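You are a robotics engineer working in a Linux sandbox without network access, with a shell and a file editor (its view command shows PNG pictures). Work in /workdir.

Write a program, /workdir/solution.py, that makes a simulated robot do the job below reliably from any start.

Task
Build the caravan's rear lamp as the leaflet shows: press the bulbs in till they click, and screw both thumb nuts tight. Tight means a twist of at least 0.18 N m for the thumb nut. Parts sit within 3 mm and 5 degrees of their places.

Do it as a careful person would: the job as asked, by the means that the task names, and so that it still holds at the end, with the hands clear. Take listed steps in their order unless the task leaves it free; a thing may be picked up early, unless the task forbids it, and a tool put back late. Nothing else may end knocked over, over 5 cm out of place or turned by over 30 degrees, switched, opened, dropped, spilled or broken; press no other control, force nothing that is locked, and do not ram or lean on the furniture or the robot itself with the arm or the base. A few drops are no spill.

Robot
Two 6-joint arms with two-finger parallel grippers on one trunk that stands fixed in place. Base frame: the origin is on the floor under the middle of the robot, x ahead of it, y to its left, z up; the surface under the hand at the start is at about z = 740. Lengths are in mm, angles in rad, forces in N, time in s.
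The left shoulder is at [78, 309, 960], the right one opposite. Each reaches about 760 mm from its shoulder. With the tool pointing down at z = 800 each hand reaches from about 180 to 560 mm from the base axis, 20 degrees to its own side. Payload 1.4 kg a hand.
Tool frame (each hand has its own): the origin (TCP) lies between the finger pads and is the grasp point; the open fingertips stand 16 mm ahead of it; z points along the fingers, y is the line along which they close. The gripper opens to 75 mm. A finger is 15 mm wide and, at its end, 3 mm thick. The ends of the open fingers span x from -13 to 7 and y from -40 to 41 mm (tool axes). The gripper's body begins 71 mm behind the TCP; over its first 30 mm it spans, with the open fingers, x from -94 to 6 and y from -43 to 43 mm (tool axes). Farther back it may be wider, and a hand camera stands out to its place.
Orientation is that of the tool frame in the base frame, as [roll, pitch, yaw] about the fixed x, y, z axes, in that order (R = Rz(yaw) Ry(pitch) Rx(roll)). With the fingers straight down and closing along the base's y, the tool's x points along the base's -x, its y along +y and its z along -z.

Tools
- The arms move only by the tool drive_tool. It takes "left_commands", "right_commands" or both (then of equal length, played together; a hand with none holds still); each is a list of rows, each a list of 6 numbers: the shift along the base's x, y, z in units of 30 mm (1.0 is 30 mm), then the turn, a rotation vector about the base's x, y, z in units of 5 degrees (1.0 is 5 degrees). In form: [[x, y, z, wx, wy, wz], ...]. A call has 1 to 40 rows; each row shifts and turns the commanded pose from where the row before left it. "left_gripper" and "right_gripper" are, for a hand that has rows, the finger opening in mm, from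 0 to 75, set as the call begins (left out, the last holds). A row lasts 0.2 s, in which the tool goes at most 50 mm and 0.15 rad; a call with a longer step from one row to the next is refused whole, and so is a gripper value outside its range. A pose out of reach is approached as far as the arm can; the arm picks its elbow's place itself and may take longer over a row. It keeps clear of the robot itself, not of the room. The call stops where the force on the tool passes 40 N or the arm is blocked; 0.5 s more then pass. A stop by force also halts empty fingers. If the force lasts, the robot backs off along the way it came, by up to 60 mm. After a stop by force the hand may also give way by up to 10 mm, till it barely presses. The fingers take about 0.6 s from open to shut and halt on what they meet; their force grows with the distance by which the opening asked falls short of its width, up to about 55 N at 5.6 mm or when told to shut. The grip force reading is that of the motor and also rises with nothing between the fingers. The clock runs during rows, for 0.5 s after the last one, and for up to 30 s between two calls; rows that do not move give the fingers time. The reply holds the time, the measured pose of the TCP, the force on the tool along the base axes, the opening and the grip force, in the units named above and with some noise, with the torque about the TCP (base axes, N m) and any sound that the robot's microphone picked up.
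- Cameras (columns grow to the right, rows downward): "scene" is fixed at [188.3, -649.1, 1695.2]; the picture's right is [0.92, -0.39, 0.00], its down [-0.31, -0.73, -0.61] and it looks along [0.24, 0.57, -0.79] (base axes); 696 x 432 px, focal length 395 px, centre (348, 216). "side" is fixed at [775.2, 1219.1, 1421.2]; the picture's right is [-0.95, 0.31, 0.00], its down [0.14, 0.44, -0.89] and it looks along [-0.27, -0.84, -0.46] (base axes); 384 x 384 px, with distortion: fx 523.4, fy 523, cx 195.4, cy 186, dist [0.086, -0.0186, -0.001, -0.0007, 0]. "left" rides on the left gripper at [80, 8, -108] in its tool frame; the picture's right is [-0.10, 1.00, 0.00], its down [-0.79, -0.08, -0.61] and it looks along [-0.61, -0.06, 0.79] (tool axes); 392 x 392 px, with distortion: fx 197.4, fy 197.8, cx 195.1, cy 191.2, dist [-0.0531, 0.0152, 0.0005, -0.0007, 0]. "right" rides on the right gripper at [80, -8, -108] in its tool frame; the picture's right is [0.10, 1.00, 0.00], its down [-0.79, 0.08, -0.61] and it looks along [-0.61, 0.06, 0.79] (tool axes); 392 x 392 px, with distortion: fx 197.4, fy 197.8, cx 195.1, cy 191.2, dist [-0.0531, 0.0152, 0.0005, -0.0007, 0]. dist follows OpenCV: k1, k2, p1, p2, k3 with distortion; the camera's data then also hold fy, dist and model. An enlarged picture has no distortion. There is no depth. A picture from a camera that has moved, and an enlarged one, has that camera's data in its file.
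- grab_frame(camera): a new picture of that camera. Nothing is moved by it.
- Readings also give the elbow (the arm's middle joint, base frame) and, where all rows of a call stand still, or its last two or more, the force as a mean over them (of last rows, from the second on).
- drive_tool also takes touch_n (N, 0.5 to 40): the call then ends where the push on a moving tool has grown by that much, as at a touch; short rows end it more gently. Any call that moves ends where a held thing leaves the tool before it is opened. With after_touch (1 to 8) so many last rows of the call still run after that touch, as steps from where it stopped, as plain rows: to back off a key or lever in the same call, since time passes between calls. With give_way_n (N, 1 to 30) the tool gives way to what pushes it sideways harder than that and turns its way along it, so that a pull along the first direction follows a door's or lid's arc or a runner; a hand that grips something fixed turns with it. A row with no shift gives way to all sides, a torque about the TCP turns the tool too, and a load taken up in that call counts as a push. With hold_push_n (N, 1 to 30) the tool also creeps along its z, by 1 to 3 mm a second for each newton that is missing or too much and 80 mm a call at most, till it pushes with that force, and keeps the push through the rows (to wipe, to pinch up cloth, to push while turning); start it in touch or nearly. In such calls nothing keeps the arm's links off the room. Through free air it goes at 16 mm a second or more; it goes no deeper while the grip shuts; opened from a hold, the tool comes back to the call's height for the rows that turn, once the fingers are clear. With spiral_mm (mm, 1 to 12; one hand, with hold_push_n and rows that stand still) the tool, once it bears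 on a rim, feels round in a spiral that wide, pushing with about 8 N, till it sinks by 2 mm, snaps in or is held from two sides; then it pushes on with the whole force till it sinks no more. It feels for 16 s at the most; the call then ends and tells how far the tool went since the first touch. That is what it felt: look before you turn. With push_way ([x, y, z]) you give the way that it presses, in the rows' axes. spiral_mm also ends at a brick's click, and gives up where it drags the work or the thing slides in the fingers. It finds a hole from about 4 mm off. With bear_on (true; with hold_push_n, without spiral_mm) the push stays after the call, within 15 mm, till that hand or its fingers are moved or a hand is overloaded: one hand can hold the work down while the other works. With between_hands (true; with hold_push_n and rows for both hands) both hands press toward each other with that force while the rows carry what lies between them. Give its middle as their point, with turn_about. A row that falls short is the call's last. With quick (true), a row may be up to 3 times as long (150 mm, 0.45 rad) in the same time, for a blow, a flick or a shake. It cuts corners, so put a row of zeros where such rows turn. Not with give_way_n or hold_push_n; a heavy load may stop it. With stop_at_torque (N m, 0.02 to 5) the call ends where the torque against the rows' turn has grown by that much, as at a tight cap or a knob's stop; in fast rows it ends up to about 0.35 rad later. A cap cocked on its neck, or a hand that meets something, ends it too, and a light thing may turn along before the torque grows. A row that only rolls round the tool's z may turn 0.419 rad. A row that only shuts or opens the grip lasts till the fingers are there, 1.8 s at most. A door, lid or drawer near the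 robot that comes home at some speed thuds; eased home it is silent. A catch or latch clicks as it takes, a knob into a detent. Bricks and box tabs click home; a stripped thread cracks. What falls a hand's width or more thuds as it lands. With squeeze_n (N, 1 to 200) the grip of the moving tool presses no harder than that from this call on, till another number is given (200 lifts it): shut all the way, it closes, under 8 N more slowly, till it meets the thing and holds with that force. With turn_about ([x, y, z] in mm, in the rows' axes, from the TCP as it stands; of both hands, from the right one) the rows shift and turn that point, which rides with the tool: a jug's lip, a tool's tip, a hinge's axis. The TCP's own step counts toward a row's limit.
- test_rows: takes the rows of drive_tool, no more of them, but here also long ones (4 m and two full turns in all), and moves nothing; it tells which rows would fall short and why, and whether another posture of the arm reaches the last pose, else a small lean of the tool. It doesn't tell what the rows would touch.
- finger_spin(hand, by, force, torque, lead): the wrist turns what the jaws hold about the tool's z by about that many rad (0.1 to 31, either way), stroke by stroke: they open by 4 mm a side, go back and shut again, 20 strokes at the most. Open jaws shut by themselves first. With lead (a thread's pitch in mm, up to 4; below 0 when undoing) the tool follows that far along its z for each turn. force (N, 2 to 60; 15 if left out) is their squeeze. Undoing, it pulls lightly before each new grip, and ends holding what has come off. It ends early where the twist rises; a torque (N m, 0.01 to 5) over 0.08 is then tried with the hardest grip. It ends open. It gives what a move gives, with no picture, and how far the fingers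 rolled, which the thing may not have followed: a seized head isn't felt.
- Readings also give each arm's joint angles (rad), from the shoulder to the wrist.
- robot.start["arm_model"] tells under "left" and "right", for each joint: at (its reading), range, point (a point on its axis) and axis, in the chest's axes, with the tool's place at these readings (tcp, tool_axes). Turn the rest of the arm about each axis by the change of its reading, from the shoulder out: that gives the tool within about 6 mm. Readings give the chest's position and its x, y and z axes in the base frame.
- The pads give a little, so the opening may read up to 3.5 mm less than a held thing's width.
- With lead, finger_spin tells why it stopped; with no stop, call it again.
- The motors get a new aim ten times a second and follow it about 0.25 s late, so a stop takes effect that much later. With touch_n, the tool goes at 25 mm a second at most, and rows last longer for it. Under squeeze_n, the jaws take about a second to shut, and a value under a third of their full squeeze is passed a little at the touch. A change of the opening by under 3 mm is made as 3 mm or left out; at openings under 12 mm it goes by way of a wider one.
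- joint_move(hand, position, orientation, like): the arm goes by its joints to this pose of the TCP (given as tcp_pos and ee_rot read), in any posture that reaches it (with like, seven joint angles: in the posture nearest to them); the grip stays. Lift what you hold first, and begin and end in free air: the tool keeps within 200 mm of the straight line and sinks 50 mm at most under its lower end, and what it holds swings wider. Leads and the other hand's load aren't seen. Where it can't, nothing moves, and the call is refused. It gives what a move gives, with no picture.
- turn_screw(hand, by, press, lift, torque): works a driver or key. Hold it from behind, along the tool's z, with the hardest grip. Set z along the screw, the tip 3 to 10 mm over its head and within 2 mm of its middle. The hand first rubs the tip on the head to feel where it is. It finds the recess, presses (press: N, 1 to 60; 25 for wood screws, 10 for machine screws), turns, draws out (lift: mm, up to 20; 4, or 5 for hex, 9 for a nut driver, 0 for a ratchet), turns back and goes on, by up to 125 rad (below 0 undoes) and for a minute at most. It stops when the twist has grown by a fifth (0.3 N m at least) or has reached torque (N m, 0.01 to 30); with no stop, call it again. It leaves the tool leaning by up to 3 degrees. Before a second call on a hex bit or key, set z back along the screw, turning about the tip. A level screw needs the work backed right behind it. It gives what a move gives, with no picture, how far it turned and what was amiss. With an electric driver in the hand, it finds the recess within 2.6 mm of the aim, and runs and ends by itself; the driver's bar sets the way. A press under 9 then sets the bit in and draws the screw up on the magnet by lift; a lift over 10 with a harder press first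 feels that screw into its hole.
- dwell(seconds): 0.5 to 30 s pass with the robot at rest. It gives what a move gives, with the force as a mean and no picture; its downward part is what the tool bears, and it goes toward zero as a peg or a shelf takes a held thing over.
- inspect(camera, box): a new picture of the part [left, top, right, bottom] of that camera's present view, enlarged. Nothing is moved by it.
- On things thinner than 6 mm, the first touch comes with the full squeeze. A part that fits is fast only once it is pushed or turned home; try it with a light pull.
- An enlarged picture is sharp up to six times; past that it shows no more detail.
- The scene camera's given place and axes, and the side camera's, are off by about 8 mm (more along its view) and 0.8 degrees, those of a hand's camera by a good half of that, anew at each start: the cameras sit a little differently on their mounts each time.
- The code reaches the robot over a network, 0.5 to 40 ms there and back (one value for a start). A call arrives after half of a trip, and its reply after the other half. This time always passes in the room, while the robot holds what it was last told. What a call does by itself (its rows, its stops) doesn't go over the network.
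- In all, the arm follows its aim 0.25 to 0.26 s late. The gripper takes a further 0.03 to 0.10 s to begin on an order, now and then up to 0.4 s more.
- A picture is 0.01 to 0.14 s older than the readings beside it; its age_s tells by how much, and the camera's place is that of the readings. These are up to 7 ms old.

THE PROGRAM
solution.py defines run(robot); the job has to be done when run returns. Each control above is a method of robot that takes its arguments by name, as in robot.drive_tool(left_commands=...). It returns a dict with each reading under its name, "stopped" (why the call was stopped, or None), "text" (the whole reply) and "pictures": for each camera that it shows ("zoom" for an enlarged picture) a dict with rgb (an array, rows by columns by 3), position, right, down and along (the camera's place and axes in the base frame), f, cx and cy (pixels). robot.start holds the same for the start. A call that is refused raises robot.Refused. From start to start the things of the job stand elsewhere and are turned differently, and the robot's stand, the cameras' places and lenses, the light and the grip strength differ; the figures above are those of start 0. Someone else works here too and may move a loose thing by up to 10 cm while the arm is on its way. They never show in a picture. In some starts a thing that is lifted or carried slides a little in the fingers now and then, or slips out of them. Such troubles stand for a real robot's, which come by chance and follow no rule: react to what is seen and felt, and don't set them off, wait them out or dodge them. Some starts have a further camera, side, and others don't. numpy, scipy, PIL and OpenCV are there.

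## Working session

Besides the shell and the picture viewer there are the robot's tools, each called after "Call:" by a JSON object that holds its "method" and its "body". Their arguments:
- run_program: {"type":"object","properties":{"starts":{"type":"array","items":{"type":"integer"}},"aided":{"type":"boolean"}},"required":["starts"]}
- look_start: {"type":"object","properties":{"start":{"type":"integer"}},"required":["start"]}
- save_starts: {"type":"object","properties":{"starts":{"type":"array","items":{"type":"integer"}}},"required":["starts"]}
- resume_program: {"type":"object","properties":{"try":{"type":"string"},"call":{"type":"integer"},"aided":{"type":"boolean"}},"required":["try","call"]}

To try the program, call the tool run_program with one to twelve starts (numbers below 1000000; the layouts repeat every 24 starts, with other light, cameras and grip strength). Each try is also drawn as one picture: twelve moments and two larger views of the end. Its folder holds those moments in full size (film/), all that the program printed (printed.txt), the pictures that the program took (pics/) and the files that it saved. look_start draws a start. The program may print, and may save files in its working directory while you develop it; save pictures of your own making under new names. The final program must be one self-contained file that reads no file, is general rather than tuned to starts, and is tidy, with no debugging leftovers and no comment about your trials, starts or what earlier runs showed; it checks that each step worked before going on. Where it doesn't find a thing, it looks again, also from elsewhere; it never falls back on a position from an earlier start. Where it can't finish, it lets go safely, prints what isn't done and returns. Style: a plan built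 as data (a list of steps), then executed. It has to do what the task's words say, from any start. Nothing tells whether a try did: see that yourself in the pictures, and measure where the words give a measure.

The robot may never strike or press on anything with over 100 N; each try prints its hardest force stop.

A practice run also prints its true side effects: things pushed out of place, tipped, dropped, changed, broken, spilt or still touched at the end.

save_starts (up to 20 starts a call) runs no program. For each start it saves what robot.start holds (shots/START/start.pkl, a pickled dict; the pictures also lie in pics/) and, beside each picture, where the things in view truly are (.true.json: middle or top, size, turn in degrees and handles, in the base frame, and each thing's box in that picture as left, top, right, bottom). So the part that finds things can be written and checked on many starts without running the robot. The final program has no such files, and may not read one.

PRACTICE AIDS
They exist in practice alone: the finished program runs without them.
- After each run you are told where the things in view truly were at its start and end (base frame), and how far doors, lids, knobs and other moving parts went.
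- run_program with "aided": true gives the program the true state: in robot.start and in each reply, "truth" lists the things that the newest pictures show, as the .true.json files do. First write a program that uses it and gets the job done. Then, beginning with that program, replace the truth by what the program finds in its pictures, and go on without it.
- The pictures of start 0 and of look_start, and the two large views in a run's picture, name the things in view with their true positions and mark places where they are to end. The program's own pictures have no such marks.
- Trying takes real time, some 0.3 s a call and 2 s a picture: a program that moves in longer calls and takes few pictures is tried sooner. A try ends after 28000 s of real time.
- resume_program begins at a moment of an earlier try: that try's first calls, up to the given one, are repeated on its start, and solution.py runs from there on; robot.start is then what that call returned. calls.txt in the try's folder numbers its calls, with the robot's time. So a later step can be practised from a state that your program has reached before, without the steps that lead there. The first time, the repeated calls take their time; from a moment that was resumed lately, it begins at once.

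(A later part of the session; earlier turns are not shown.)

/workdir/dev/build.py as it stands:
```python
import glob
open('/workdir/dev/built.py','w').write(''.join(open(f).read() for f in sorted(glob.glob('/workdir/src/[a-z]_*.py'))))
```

Call:
{"method": "run_program", "body": {"starts": [12,13,14,15,16,17]}}

```text
start 12: the program ran to its end; ended at 740 s after 577 calls; force stops 0; side effects: none; picture: runs/043_start12/film.png
truly, at the start (base frame, mm): lamp reflector middle [548.0, 389.0, 751.0], turned -18.0 degrees; orange lens middle [587.0, -177.0, 769.0], turned 31.0 degrees; lamp reflector middle [518.0, 578.0, 751.0], turned -116.0 degrees; red lens middle [449.0, 344.0, 769.0], turned -151.0 degrees; lamp reflector middle [774.0, -176.0, 751.0], turned 68.0 degrees; white lens middle [518.0, 481.0, 769.0], turned 106.0 degrees; lamp reflector middle [365.0, -4.0, 751.0], turned 38.0 degrees; red lens middle [335.0, -147.0, 769.0], turned 14.0 degrees; lens frame middle [625.0, 100.0, 746.0], turned -88.0 degrees; light bulb middle [379.0, -362.0, 751.0], turned 9.0 degrees; light bulb middle [453.0, -359.0, 751.0], turned -2.0 degrees; light bulb middle [620.0, -288.0, 751.0], turned -44.0 degrees; light bulb middle [690.0, -151.0, 751.0], turned 145.0 degrees; thumb nut middle [333.0, 444.0, 748.0], turned 149.0 degrees; thumb nut middle [634.0, 587.0, 748.0], turned 71.0 degrees; bulb holder middle [540.0, -305.0, 748.0], turned -90.0 degrees
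truly, at the end (base frame, mm): lamp reflector middle [495.0, 130.0, 776.0], turned -34.0 degrees; orange lens middle [587.0, -177.0, 769.0], turned 31.0 degrees; lamp reflector middle [495.0, 193.0, 776.0], turned 13.0 degrees; red lens middle [449.0, 344.0, 769.0], turned -151.0 degrees; lamp reflector middle [796.0, -163.0, 751.0], turned 148.0 degrees; white lens middle [518.0, 481.0, 769.0], turned 106.0 degrees; lamp reflector middle [494.0, 69.0, 776.0], turned -51.0 degrees; red lens middle [335.0, -147.0, 769.0], turned 14.0 degrees; lens frame middle [625.0, 100.0, 746.0], turned -88.0 degrees; light bulb middle [379.0, -362.0, 751.0], turned 9.0 degrees; light bulb middle [453.0, -359.0, 751.0], turned -2.0 degrees; light bulb middle [620.0, -288.0, 751.0], turned -44.0 degrees; light bulb middle [690.0, -151.0, 751.0], turned 145.0 degrees; thumb nut middle [333.0, 444.0, 748.0], turned 149.0 degrees; thumb nut middle [634.0, 587.0, 748.0], turned 71.0 degrees; bulb holder middle [540.0, -305.0, 748.0], turned -90.0 degrees
reflector 4 over its socket: the fingers closed to 0.0 mm on the reflector
reflector 4 over its socket: no part is found that can be taken to its place
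reflector 4 over its socket: no part is found that can be taken to its place
reflector 4 over its socket: no part is found that can be taken to its place
reflector 4 over its socket: no part is found that can be taken to its place
reflector 4 over its socket: no part is found that can be taken to its place
Not done: reflector 4 over its socket; bulb 1 in its socket; bulb 1 clicked home; bulb 2 in its socket; bulb 2 clicked home; bulb 3 in its socket; bulb 3 clicked home; bulb 4 in its socket; bulb 4 clicked home; orange lens over bulb 1; red lens over bulb 2; white lens over bulb 3; red lens over bulb 4; frame over the lenses; thumb nut 1 on its stud; thumb nut 1 tight; thumb nut 2 on its stud; thumb nut 2 tight; lamp looked over

start 13: the program ran to its end; ended at 2215 s after 1353 calls; force stops 0; side effects: none; picture: runs/043_start13/film.png
truly, at the start (base frame, mm): lamp reflector middle [558.0, 404.0, 751.0], turned -5.0 degrees; orange lens middle [353.0, 29.0, 769.0], turned -10.0 degrees; lamp reflector middle [435.0, 574.0, 751.0], turned -171.0 degrees; red lens middle [608.0, 274.0, 769.0], turned -79.0 degrees; lamp reflector middle [370.0, 131.0, 751.0], turned -162.0 degrees; white lens middle [379.0, 356.0, 769.0], turned -80.0 degrees; lamp reflector middle [350.0, -91.0, 751.0], turned -37.0 degrees; red lens middle [668.0, -226.0, 769.0], turned 12.0 degrees; lens frame middle [641.0, 20.0, 746.0], turned -88.0 degrees; light bulb middle [486.0, -222.0, 751.0], turned -108.0 degrees; light bulb middle [420.0, -95.0, 752.0], turned -122.0 degrees; light bulb middle [385.0, -372.0, 751.0], turned -109.0 degrees; light bulb middle [588.0, -423.0, 751.0], turned -133.0 degrees; thumb nut middle [519.0, 299.0, 748.0], turned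 -1.0 degrees; thumb nut middle [379.0, 219.0, 748.0], turned 13.0 degrees; bulb holder middle [540.0, -355.0, 748.0], turned -90.0 degrees
truly, at the end (base frame, mm): lamp reflector middle [496.0, 81.0, 776.0], turned -107.0 degrees; orange lens middle [495.0, 143.0, 789.0], turned -90.0 degrees; lamp reflector middle [494.0, 143.0, 776.0], turned 101.0 degrees; red lens middle [495.0, 81.0, 789.0], turned 90.0 degrees; lamp reflector middle [494.0, 19.0, 776.0], turned 108.0 degrees; white lens middle [495.0, 19.0, 789.0], turned 90.0 degrees; lamp reflector middle [495.0, -44.0, 776.0], turned 56.0 degrees; red lens middle [495.0, -43.0, 789.0], turned 90.0 degrees; lens frame middle [496.0, 51.0, 770.0], turned -90.0 degrees; light bulb middle [495.0, 81.0, 788.0], turned -125.0 degrees; light bulb middle [495.0, 143.0, 788.0], turned 93.0 degrees; light bulb middle [495.0, 19.0, 788.0], turned 136.0 degrees; thumb nut middle [495.0, 210.0, 784.0], turned -103.0 degrees; thumb nut middle [495.0, -110.0, 784.0], turned 39.0 degrees; bulb holder middle [540.0, -355.0, 748.0], turned -90.0 degrees
reflector 2 over its socket: the fingers closed to 0.0 mm on the reflector
bulb 2 in its socket: the bulb does not go into its seat
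The lamp is built.

start 14: the program ran to its end; ended at 727 s after 553 calls; force stops 0; side effects: none; picture: runs/043_start14/film.png
truly, at the start (base frame, mm): lamp reflector middle [724.0, 389.0, 751.0], turned 95.0 degrees; orange lens middle [483.0, -236.0, 769.0], turned -87.0 degrees; lamp reflector middle [297.0, 226.0, 751.0], turned 122.0 degrees; red lens middle [517.0, 380.0, 769.0], turned 20.0 degrees; lamp reflector middle [572.0, -181.0, 751.0], turned -79.0 degrees; white lens middle [578.0, 557.0, 769.0], turned 23.0 degrees; lamp reflector middle [788.0, -354.0, 751.0], turned 157.0 degrees; red lens middle [316.0, -114.0, 769.0], turned 175.0 degrees; lens frame middle [668.0, 59.0, 746.0], turned -93.0 degrees; light bulb middle [498.0, -429.0, 751.0], turned 61.0 degrees; light bulb middle [565.0, -472.0, 751.0], turned -166.0 degrees; light bulb middle [294.0, -271.0, 751.0], turned -91.0 degrees; light bulb middle [588.0, -288.0, 751.0], turned -56.0 degrees; thumb nut middle [415.0, 499.0, 748.0], turned 35.0 degrees; thumb nut middle [581.0, 301.0, 748.0], turned 59.0 degrees; bulb holder middle [540.0, -355.0, 748.0], turned -90.0 degrees
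truly, at the end (base frame, mm): lamp reflector middle [495.0, 143.0, 776.0], turned -10.0 degrees; orange lens middle [483.0, -236.0, 769.0], turned -87.0 degrees; lamp reflector middle [494.0, 81.0, 776.0], turned -13.0 degrees; red lens middle [515.0, 380.0, 769.0], turned 19.0 degrees; lamp reflector middle [495.0, 20.0, 776.0], turned -64.0 degrees; white lens middle [578.0, 557.0, 769.0], turned 23.0 degrees; lamp reflector middle [785.0, -388.0, 751.0], turned 121.0 degrees; red lens middle [316.0, -114.0, 769.0], turned 175.0 degrees; lens frame middle [668.0, 59.0, 746.0], turned -93.0 degrees; light bulb middle [498.0, -429.0, 751.0], turned 61.0 degrees; light bulb middle [565.0, -472.0, 751.0], turned -166.0 degrees; light bulb middle [294.0, -271.0, 751.0], turned -91.0 degrees; light bulb middle [588.0, -288.0, 751.0], turned -56.0 degrees; thumb nut middle [415.0, 499.0, 748.0], turned 35.0 degrees; thumb nut middle [581.0, 301.0, 748.0], turned 59.0 degrees; bulb holder middle [540.0, -355.0, 748.0], turned -90.0 degrees
reflector 4 over its socket: no part is found that can be taken to its place
reflector 4 over its socket: the fingers closed to 2.2 mm on the reflector
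reflector 4 over its socket: the fingers closed to 4.3 mm on the reflector
reflector 4 over its socket: no part is found that can be taken to its place
reflector 4 over its socket: no part is found that can be taken to its place
reflector 4 over its socket: no part is found that can be taken to its place
Not done: reflector 4 over its socket; bulb 1 in its socket; bulb 1 clicked home; bulb 2 in its socket; bulb 2 clicked home; bulb 3 in its socket; bulb 3 clicked home; bulb 4 in its socket; bulb 4 clicked home; orange lens over bulb 1; red lens over bulb 2; white lens over bulb 3; red lens over bulb 4; frame over the lenses; thumb nut 1 on its stud; thumb nut 1 tight; thumb nut 2 on its stud; thumb nut 2 tight; lamp looked over

start 15: the program ran to its end; ended at 1883 s after 1072 calls; force stops 0; side effects: none; picture: runs/043_start15/film.png
truly, at the start (base frame, mm): lamp reflector middle [439.0, 447.0, 751.0], turned -95.0 degrees; orange lens middle [748.0, -310.0, 769.0], turned 95.0 degrees; lamp reflector middle [588.0, 304.0, 751.0], turned 50.0 degrees; red lens middle [700.0, 414.0, 769.0], turned -159.0 degrees; lamp reflector middle [695.0, -188.0, 751.0], turned 138.0 degrees; white lens middle [597.0, 396.0, 769.0], turned -27.0 degrees; lamp reflector middle [669.0, -401.0, 751.0], turned -133.0 degrees; red lens middle [309.0, -312.0, 769.0], turned 80.0 degrees; lens frame middle [629.0, 46.0, 746.0], turned -87.0 degrees; light bulb middle [566.0, -263.0, 751.0], turned -38.0 degrees; light bulb middle [320.0, -208.0, 751.0], turned 116.0 degrees; light bulb middle [428.0, -273.0, 751.0], turned -144.0 degrees; light bulb middle [480.0, -462.0, 751.0], turned -82.0 degrees; thumb nut middle [430.0, 281.0, 748.0], turned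 -64.0 degrees; thumb nut middle [352.0, 320.0, 748.0], turned -59.0 degrees; bulb holder middle [540.0, -355.0, 748.0], turned -90.0 degrees
truly, at the end (base frame, mm): lamp reflector middle [494.0, 143.0, 776.0], turned 169.0 degrees; orange lens middle [495.0, 143.0, 789.0], turned 90.0 degrees; lamp reflector middle [494.0, 82.0, 776.0], turned 62.0 degrees; red lens middle [495.0, -42.0, 789.0], turned -90.0 degrees; lamp reflector middle [494.0, 20.0, 776.0], turned -1.0 degrees; white lens middle [495.0, 19.0, 789.0], turned -90.0 degrees; lamp reflector middle [494.0, -43.0, 776.0], turned -101.0 degrees; red lens middle [495.0, 82.0, 789.0], turned -90.0 degrees; lens frame middle [494.0, 51.0, 770.0], turned -90.0 degrees; light bulb middle [495.0, 19.0, 788.0], turned -152.0 degrees; light bulb middle [495.0, 143.0, 788.0], turned -168.0 degrees; light bulb middle [495.0, 81.0, 788.0], turned -167.0 degrees; light bulb middle [495.0, -43.0, 788.0], turned 124.0 degrees; thumb nut middle [495.0, -110.0, 784.0], turned -143.0 degrees; thumb nut middle [495.0, 210.0, 784.0], turned -163.0 degrees; bulb holder middle [540.0, -355.0, 748.0], turned -90.0 degrees
The lamp is built.

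start 16: the program ran to its end; ended at 1921 s after 1069 calls; force stops 0; side effects: none; picture: runs/043_start16/film.png
truly, at the start (base frame, mm): lamp reflector middle [406.0, -56.0, 751.0], turned 103.0 degrees; orange lens middle [306.0, -83.0, 769.0], turned -44.0 degrees; lamp reflector middle [386.0, 68.0, 751.0], turned 21.0 degrees; red lens middle [376.0, 386.0, 769.0], turned -154.0 degrees; lamp reflector middle [326.0, -195.0, 751.0], turned 123.0 degrees; white lens middle [584.0, 362.0, 769.0], turned -168.0 degrees; lamp reflector middle [407.0, -299.0, 751.0], turned -168.0 degrees; red lens middle [526.0, -296.0, 769.0], turned -175.0 degrees; lens frame middle [647.0, -80.0, 746.0], turned -88.0 degrees; light bulb middle [560.0, -158.0, 751.0], turned -109.0 degrees; light bulb middle [308.0, -404.0, 751.0], turned 158.0 degrees; light bulb middle [762.0, -410.0, 751.0], turned -85.0 degrees; light bulb middle [681.0, -347.0, 751.0], turned -3.0 degrees; thumb nut middle [690.0, 188.0, 748.0], turned 174.0 degrees; thumb nut middle [414.0, 223.0, 748.0], turned -31.0 degrees
truly, at the end (base frame, mm): lamp reflector middle [495.0, -18.0, 776.0], turned -171.0 degrees; orange lens middle [495.0, 43.0, 789.0], turned -90.0 degrees; lamp reflector middle [494.0, 43.0, 776.0], turned -70.0 degrees; red lens middle [495.0, -18.0, 789.0], turned 90.0 degrees; lamp reflector middle [495.0, -82.0, 776.0], turned -152.0 degrees; white lens middle [495.0, -81.0, 789.0], turned -90.0 degrees; lamp reflector middle [494.0, -143.0, 776.0], turned -79.0 degrees; red lens middle [495.0, -142.0, 789.0], turned -90.0 degrees; lens frame middle [496.0, -49.0, 770.0], turned 90.0 degrees; light bulb middle [495.0, -81.0, 788.0],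 turned 109.0 degrees; light bulb middle [495.0, -19.0, 788.0], turned -177.0 degrees; light bulb middle [495.0, -143.0, 788.0], turned 165.0 degrees; light bulb middle [495.0, 43.0, 788.0], turned -152.0 degrees; thumb nut middle [495.0, -210.0, 784.0], turned 152.0 degrees; thumb nut middle [495.0, 110.0, 784.0], turned -128.0 degrees; bulb holder middle [540.0, -455.0, 748.0], turned -90.0 degrees
The lamp is built.

start 17: the program ran to its end; ended at 1938 s after 1163 calls; force stops 0; side effects: none; picture: runs/043_start17/film.png
truly, at the start (base frame, mm): lamp reflector middle [362.0, 346.0, 751.0], turned 1.0 degrees; orange lens middle [517.0, -546.0, 769.0], turned 47.0 degrees; lamp reflector middle [476.0, 306.0, 751.0], turned -61.0 degrees; red lens middle [591.0, 180.0, 769.0], turned -2.0 degrees; lamp reflector middle [629.0, -310.0, 751.0], turned 20.0 degrees; white lens middle [694.0, 268.0, 769.0], turned 98.0 degrees; lamp reflector middle [516.0, -339.0, 751.0], turned -155.0 degrees; red lens middle [390.0, -397.0, 769.0], turned -121.0 degrees; lens frame middle [628.0, -49.0, 746.0], turned -93.0 degrees; light bulb middle [380.0, -178.0, 751.0], turned 57.0 degrees; light bulb middle [772.0, -285.0, 751.0], turned 91.0 degrees; light bulb middle [365.0, -123.0, 751.0], turned -87.0 degrees; light bulb middle [664.0, -433.0, 751.0], turned -80.0 degrees; thumb nut middle [358.0, 87.0, 748.0], turned -75.0 degrees; thumb nut middle [357.0, 213.0, 748.0], turned -9.0 degrees; bulb holder middle [540.0, -455.0, 748.0], turned -90.0 degrees
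truly, at the end (base frame, mm): lamp reflector middle [494.0, 43.0, 776.0], turned -90.0 degrees; orange lens middle [495.0, 43.0, 789.0], turned 90.0 degrees; lamp reflector middle [495.0, -18.0, 776.0], turned -155.0 degrees; red lens middle [495.0, -19.0, 789.0], turned -90.0 degrees; lamp reflector middle [494.0, -81.0, 776.0], turned 108.0 degrees; white lens middle [495.0, -81.0, 789.0], turned 90.0 degrees; lamp reflector middle [495.0, -143.0, 776.0], turned -101.0 degrees; red lens middle [495.0, -143.0, 789.0], turned -90.0 degrees; lens frame middle [495.0, -49.0, 770.0], turned -90.0 degrees; light bulb middle [495.0, -19.0, 788.0], turned 166.0 degrees; light bulb middle [495.0, -143.0, 788.0], turned 121.0 degrees; light bulb middle [495.0, 43.0, 788.0], turned 172.0 degrees; light bulb middle [495.0, -81.0, 788.0], turned 167.0 degrees; thumb nut middle [495.0, -210.0, 784.0], turned -126.0 degrees; thumb nut middle [495.0, 110.0, 784.0], turned -112.0 degrees; bulb holder middle [540.0, -455.0, 748.0], turned -90.0 degrees
bulb 4 in its socket: the bulb does not go into its seat
The lamp is built.
```

```bash
cd /workdir && wc -l src/*.py && ls runs | tail -20 && cat dev/mk.py
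```

```text
  128 src/a_geometry.py
  224 src/b_vision.py
   26 src/c_shapes.py
  283 src/d_arm.py
   62 src/e_room.py
   84 src/f_kit.py
  168 src/g_finding.py
  210 src/h_grasps.py
  205 src/i_bench.py
  232 src/j_hands.py
  135 src/k_job.py
 1757 total
039_start6
040_start10
041_start24
041_start25
041_start26
041_start27
041_start33
041_start35
042_start28
042_start29
042_start49
042_start54
042_start56
042_start58
043_start12
043_start13
043_start14
043_start15
043_start16
043_start17
# usage: mk.py -> whole run ;  mk.py RUN:N[:first[:last]] ... -> resume from checkpoints (chosen by the start number in the cwd)
import sys,subprocess
subprocess.run(['python','/workdir/dev/build.py']); a=sys.argv[1:]
s="import sys,os; sys.path.insert(0,'/workdir/dev')\nimport harness as H\nimport built\nfrom built import *\ndef run(robot):\n    spy=H.begin(robot)\n"
if a:
    s+=f"    a=[x.split(':') for x in {a} if x.split(':')[0].split('_')[1]==os.getcwd().split('_')[-1]][0]\n    bench,k=H.load(a[0],int(a[1])); k=int(a[2]) if len(a)>2 else k; last=int(a[3]) if len(a)>3 else 99\n    print('undone',len(work(bench,PLAN[k:last]))); clear_hands(bench)\n"
else: s+="    built.run(spy)\n"
open('/workdir/solution.py','w').write(s)
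```

```bash
cd /workdir && cat src/h_grasps.py
```

```text
# ---------------------------------------------------------------- choosing grasps


@dataclass(eq=False)
class Grip:
    """A family of tool poses in a part's frame, which differ in lean and in depth."""
    poses: np.ndarray
    cost: np.ndarray
    spins: np.ndarray    # turns of the part that leave the grip as it is
    least: float         # the opening with the part in the fingers lies between least and most
    most: float
    opening: float
    squeeze: float
    fits: bool = True    # whether the part can be fitted to the lamp from this grip
    margin: float = 1.0  # share of the usual distance that the hand keeps from the table and from its limits


def grip_on(middles, leans, depths, spins, width, opening, squeeze, fits=True):
    """Middles are poses whose y is the closing line; the part's middle lies depth beyond the TCP."""
    choices = list(itertools.product(middles, leans, depths))
    poses = [middle @ pose(R=leaning(0, lean * DEG)) @ pose([2, 0, -depth]) for middle, lean, depth in choices]
    cost = [abs(lean) / 150 + (depth - min(depths)) / 40 + fits * abs(middle[0, 3]) / 300 for middle, lean, depth in choices]
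    return Grip(np.array(poses), np.array(cost), pose(R=turn(2, np.array(spins) * DEG)),
                width - 4.5, width + 3, opening, squeeze, fits)


def stretch_on(kind, points, yaws, askew, tilt, least, opening):
    """Grips by the very fingertips, aslant by up to askew and tilt, for parts at the end of the arm's reach."""
    x, depth, lean, slant, skew, yaw, k = (a.ravel() for a in np.meshgrid(
        (-3, 1, 6), (9, 11.5, 13.5), range(20, 70, 2), range(-tilt, tilt + 1, 8),
        np.linspace(-askew, askew, 5 if askew else 1), yaws, range(len(points))))
    R = turn(2, (yaw + skew) * DEG) @ turn(0, slant * DEG) @ leaning(0, lean * DEG)
    poses = inv(kind.rest) @ pose(np.array(points)[k], R) @ pose(np.c_[x, 0 * x, -depth])
    cost = (skew / 40) ** 2 + (slant / 40) ** 2 + (depth - 9) ** 2 / 20 + (x - 2) ** 2 / 60
    return Grip(poses, cost / 3, pose()[None], least, opening - 2, opening, 25, False, 0.0)


def middle(x=0.0, z=0.0, yaw=0.0):
    return pose([x, 0, z], turn(2, yaw * DEG))


ROUND, HALF, QUARTERS = range(0, 360, 10), (0, 180), range(0, 360, 90)
LEANS = range(-20, 55, 4)
GRIPS = {
    REFLECTOR: [grip_on([middle(0, 12)], range(-12, 25, 4), (5, 8), ROUND, 46, 64, 25),
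                grip_on([middle(0, 12)], range(28, 55, 4), (5, 8, 11), ROUND, 46, 64, 25, fits=False)],
    NUT: [grip_on([middle(0, 11)], LEANS, (7, 10), ROUND, 28, 46, 30)],
    BULB: [grip_on([middle(0, GLASS)], range(-135, 136, 3), (6, 8, 10), ROUND, 25, 43, 30)],
    FRAME: [grip_on([middle(x, 7) for x in range(-80, 81, 20)], range(-20, 21, 4), (11, 12.5, 14), HALF, 71.5, 75, 55),
            grip_on([pose([149.5, y, z], turn(2, yaw * DEG)) for yaw in (-90, 90) for y in (0, -4, 4) for z in (9, 11)],
                    [*range(-20, 24, 4), *range(24, 55, 2)], (12,), HALF, 57, 73, 55, fits=False)],
    **{kind: [grip_on([middle(0, 38, yaw) for yaw in (0, 90)], LEANS, (0,), HALF, 56, 75, 25)] for kind in LENSES},
}
UPRIGHT = grip_on([middle(0, GLASS)], range(0, 25, 4), (6, 8, 10), ROUND, 25, 43, 35)
BAD = -9.0


def righting_grip():
    """Grips across a fallen nut, from all sides, in which the pads cover most of its knurl."""
    leans = [quarter + lean for quarter in QUARTERS for lean in (0, 20, *range(37, 54, 2), 70)]
    grip = grip_on([middle(x, z) for x in (-3, 0, 3) for z in (6.5, 12)], leans, (10, 13), ROUND, 28, 46, 30, fits=False)
    knurl = moved(inv(grip.poses), np.outer(np.arange(5, 16), UP))
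    cover = ((abs(knurl[..., 0] - FINGERTIPS[0]) < 7.5) & (knurl[..., 2] < FINGERTIPS[2])).mean(1)
    return replace(grip, poses=grip.poses[cover > 0.5], cost=1 - cover[cover > 0.5])


GRIPS.update(dict.fromkeys(FALLEN_NUTS, [righting_grip()]))


def stretches(kind):
    if kind.righter:
        return []
    if kind is BULB:
        return [stretch_on(kind, [(0, 0, 12.6)], HALF, 48, 32, 18, 36),
                stretch_on(kind, [(-27, 0, 9)], HALF, 36, 32, 9, 28),
                stretch_on(kind, [(-10.5, 0, 11)], (-90, 90), 16, 8, 36, 60)]
    if kind is FRAME:
        return [replace(GRIPS[FRAME][1], margin=0.0)]
    if kind in LENSES:
        return [stretch_on(kind, [(0, 0, 45)], QUARTERS, 20, 8, 50, 75)]
    usual = GRIPS[kind][0]
    return [stretch_on(kind, [(0, 0, 18 if kind is REFLECTOR else 13)], range(0, 360, 15), 0, 16, usual.least, usual.opening - 6)]


def rate(arm, grip, T, things, lift):
    """For a part at T, the merit of each of the grip's poses at its best spin, and the poses so spun."""
    spun = grip.spins[:, None] @ grip.poses
    tools, merit = T @ spun, np.full(spun.shape[:2], BAD)
    able, slack = (tools[..., 2, 2] < -0.3) & (abs(tools[..., 2, 1]) < 0.85), np.zeros(merit.shape)
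    slack[able] = arm.slack(tools[able]) + STRETCH * (1 - grip.margin)
    able = slack > 0.02
    if grip.margin:
        able[able] = arm.slack(raised(tools[able], lift)) > 0
    points = hand_points(arm.hand, grip.opening)
    tips = points[:, 2] > -30
    able[able] = np.minimum(headroom(tools[able], points[tips]) - 1.2 * grip.margin,
                            headroom(tools[able], points[~tips]) + 3 - 8 * grip.margin) > 0
    if able.any():
        room = np.minimum(clearance(tools[able], points, things, 20.0), headroom(tools[able], points[~tips]) + 6 - 6 * grip.margin)
        merit[able] = np.where(room > 2.5, np.sqrt(abs(room) / 20) + np.sqrt(np.minimum(slack[able], 0.4) / 0.4), BAD)
    best = merit.argmax(0), np.arange(len(grip.poses))
    return merit[best] - grip.cost, spun[best]


@dataclass
class Move:
    """Take a part by the tool pose take (in its frame) and set it down at place, where that pose is put."""
    merit: float
    arm: Arm
    grip: Grip
    take: np.ndarray
    put: np.ndarray = None
    place: np.ndarray = None
    rights: bool = False


def ratings(arms, kind, T, things, lift=25):
    return {(arm, grip): rate(arm, grip, T, things, lift) for arm in arms for grip in GRIPS[kind]}


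def best_move(here, there, place):
    moves = []
    for (arm, grip), (merit, puts) in there.items():
        both = np.minimum(here[arm, grip][0], merit) + 0.2 * (here[arm, grip][0] + merit)
        k = both.argmax()
        moves.append(Move(both[k], arm, grip, here[arm, grip][1][k], puts[k], place))
    return max(moves, key=lambda move: move.merit)


def free_places(kind, things, number):
    """Random places on the table with room for this kind of part."""
    n = 40 * number
    places = pose(np.c_[RANDOM.uniform(260, 620, n), RANDOM.uniform(-480, 480, n), np.full(n, TABLE)],
                  turn(2, RANDOM.uniform(0, 2 * np.pi, n))) @ kind.rest
    return places[clearance(places, outside(kind), things) > 22][:number]


@functools.cache
def outside(kind):
    return skin([block(2 * half[0], 2 * half[1], (at[2] - half[2], at[2] + half[2]), at[:2]) if not corner
                 else drum(2 * corner, (at[2] - half[2], at[2] + half[2]), at[:2]) for at, half, corner in kind.lumps], 14)


def chance_to_right(arms, kind, place, things):
    """The merit of the best grip from which a part lying there could be turned further toward upright."""
    if kind.righter is None:
        return np.inf
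    grip = GRIPS[kind][0]
    up = (kind.righter.rest @ grip.spins[:, None] @ grip.poses)[..., 2, :3]
    apt = ((up[..., 2] < -0.64) & (abs(up[..., 1]) < 0.2) & (up[..., 0] < 0.68)).any(0)
    return max(rate(arm, grip, place, things, 25)[0][apt].max() for arm in arms)


def righting_move(arms, thing, things):
    """The move that turns a fallen part toward upright, or else brings it where that can be done; or None."""
    others, kind, best = [t for t in things if t is not thing], thing.kind, Move(BAD, None, None, None)
    here = ratings(arms, kind, thing.T, others)
    for lies in (kind.righter, kind):
        for place in free_places(lies, others, 50) if lies is kind or chance_to_right(arms, kind, thing.T, others) > -1 else ():
            move = best_move(here, ratings(arms, kind, place, others), place)
            if move.merit > best.merit:
                move.merit, move.rights = min(move.merit, chance_to_right(arms, lies, place, others)), lies is not kind
                best = max(best, move, key=lambda move: move.merit)
            if best.merit > 1.6:
                break
        if best.merit > -1:
            return best
    return None


def next_move(arms, thing, goal, things, lift):
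    """The move to the goal, or else the first of two by way of a place on the table; None if there is neither."""
    if thing.kind.righter:
        return righting_move(arms, thing, things)
    others = [t for t in things if t is not thing]
    here = ratings(arms, thing.kind, thing.T, others)
    there = {key: value for key, value in ratings(arms, thing.kind, goal, others, lift).items() if key[1].fits}
    best = best_move(here, there, goal)
    most, ceiling = best.merit, min(best_move(here, here, None).merit, best_move(there, there, None).merit)
    for tried, place in enumerate(free_places(thing.kind, others, 200)):
        if ceiling < 0 or most > ceiling - (0.6 if tried < 40 else 1.2) and most > 0:
            break
        via = ratings(arms, thing.kind, place, others)
        first = best_move(here, via, place)
        merit = min(first.merit, best_move(via, there, goal).merit) - 0.3
        if merit > most:
            best, most = first, merit
    return best if most > -1 else None


def first_hold(arms, thing, things):
    """Any move that gets hold of the thing, so as to bring it nearer; None if there is none."""
    others, moves = [t for t in things if t is not thing], []
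    for grip, arm in itertools.product(GRIPS[thing.kind] + stretches(thing.kind), arms):
        merit, takes = rate(arm, grip, thing.T, others, 25)
        moves.append(Move(merit.max(), arm, grip, takes[merit.argmax()]))
    best = max(moves, key=lambda move: move.merit)
    return best if best.merit > -1 else None


def spare_place(arm, things):
    """The move that puts the arm's load, as it is held, on the table well within reach."""
    held, moves = replace(arm.grasp, poses=inv(arm.hold)[None], cost=np.zeros(1)), []
    for place in free_places(arm.load.kind, things, 600):
        (merit,), (put,) = rate(arm, held, raised(place, 4), things, 25)
        merit -= abs(norm((place[:3, 3] - waist(arm.hand))[:2]) - 400) / 200
        moves.append(Move(merit, arm, arm.grasp, None, put, place))
    return max(moves, key=lambda move: move.merit)
```

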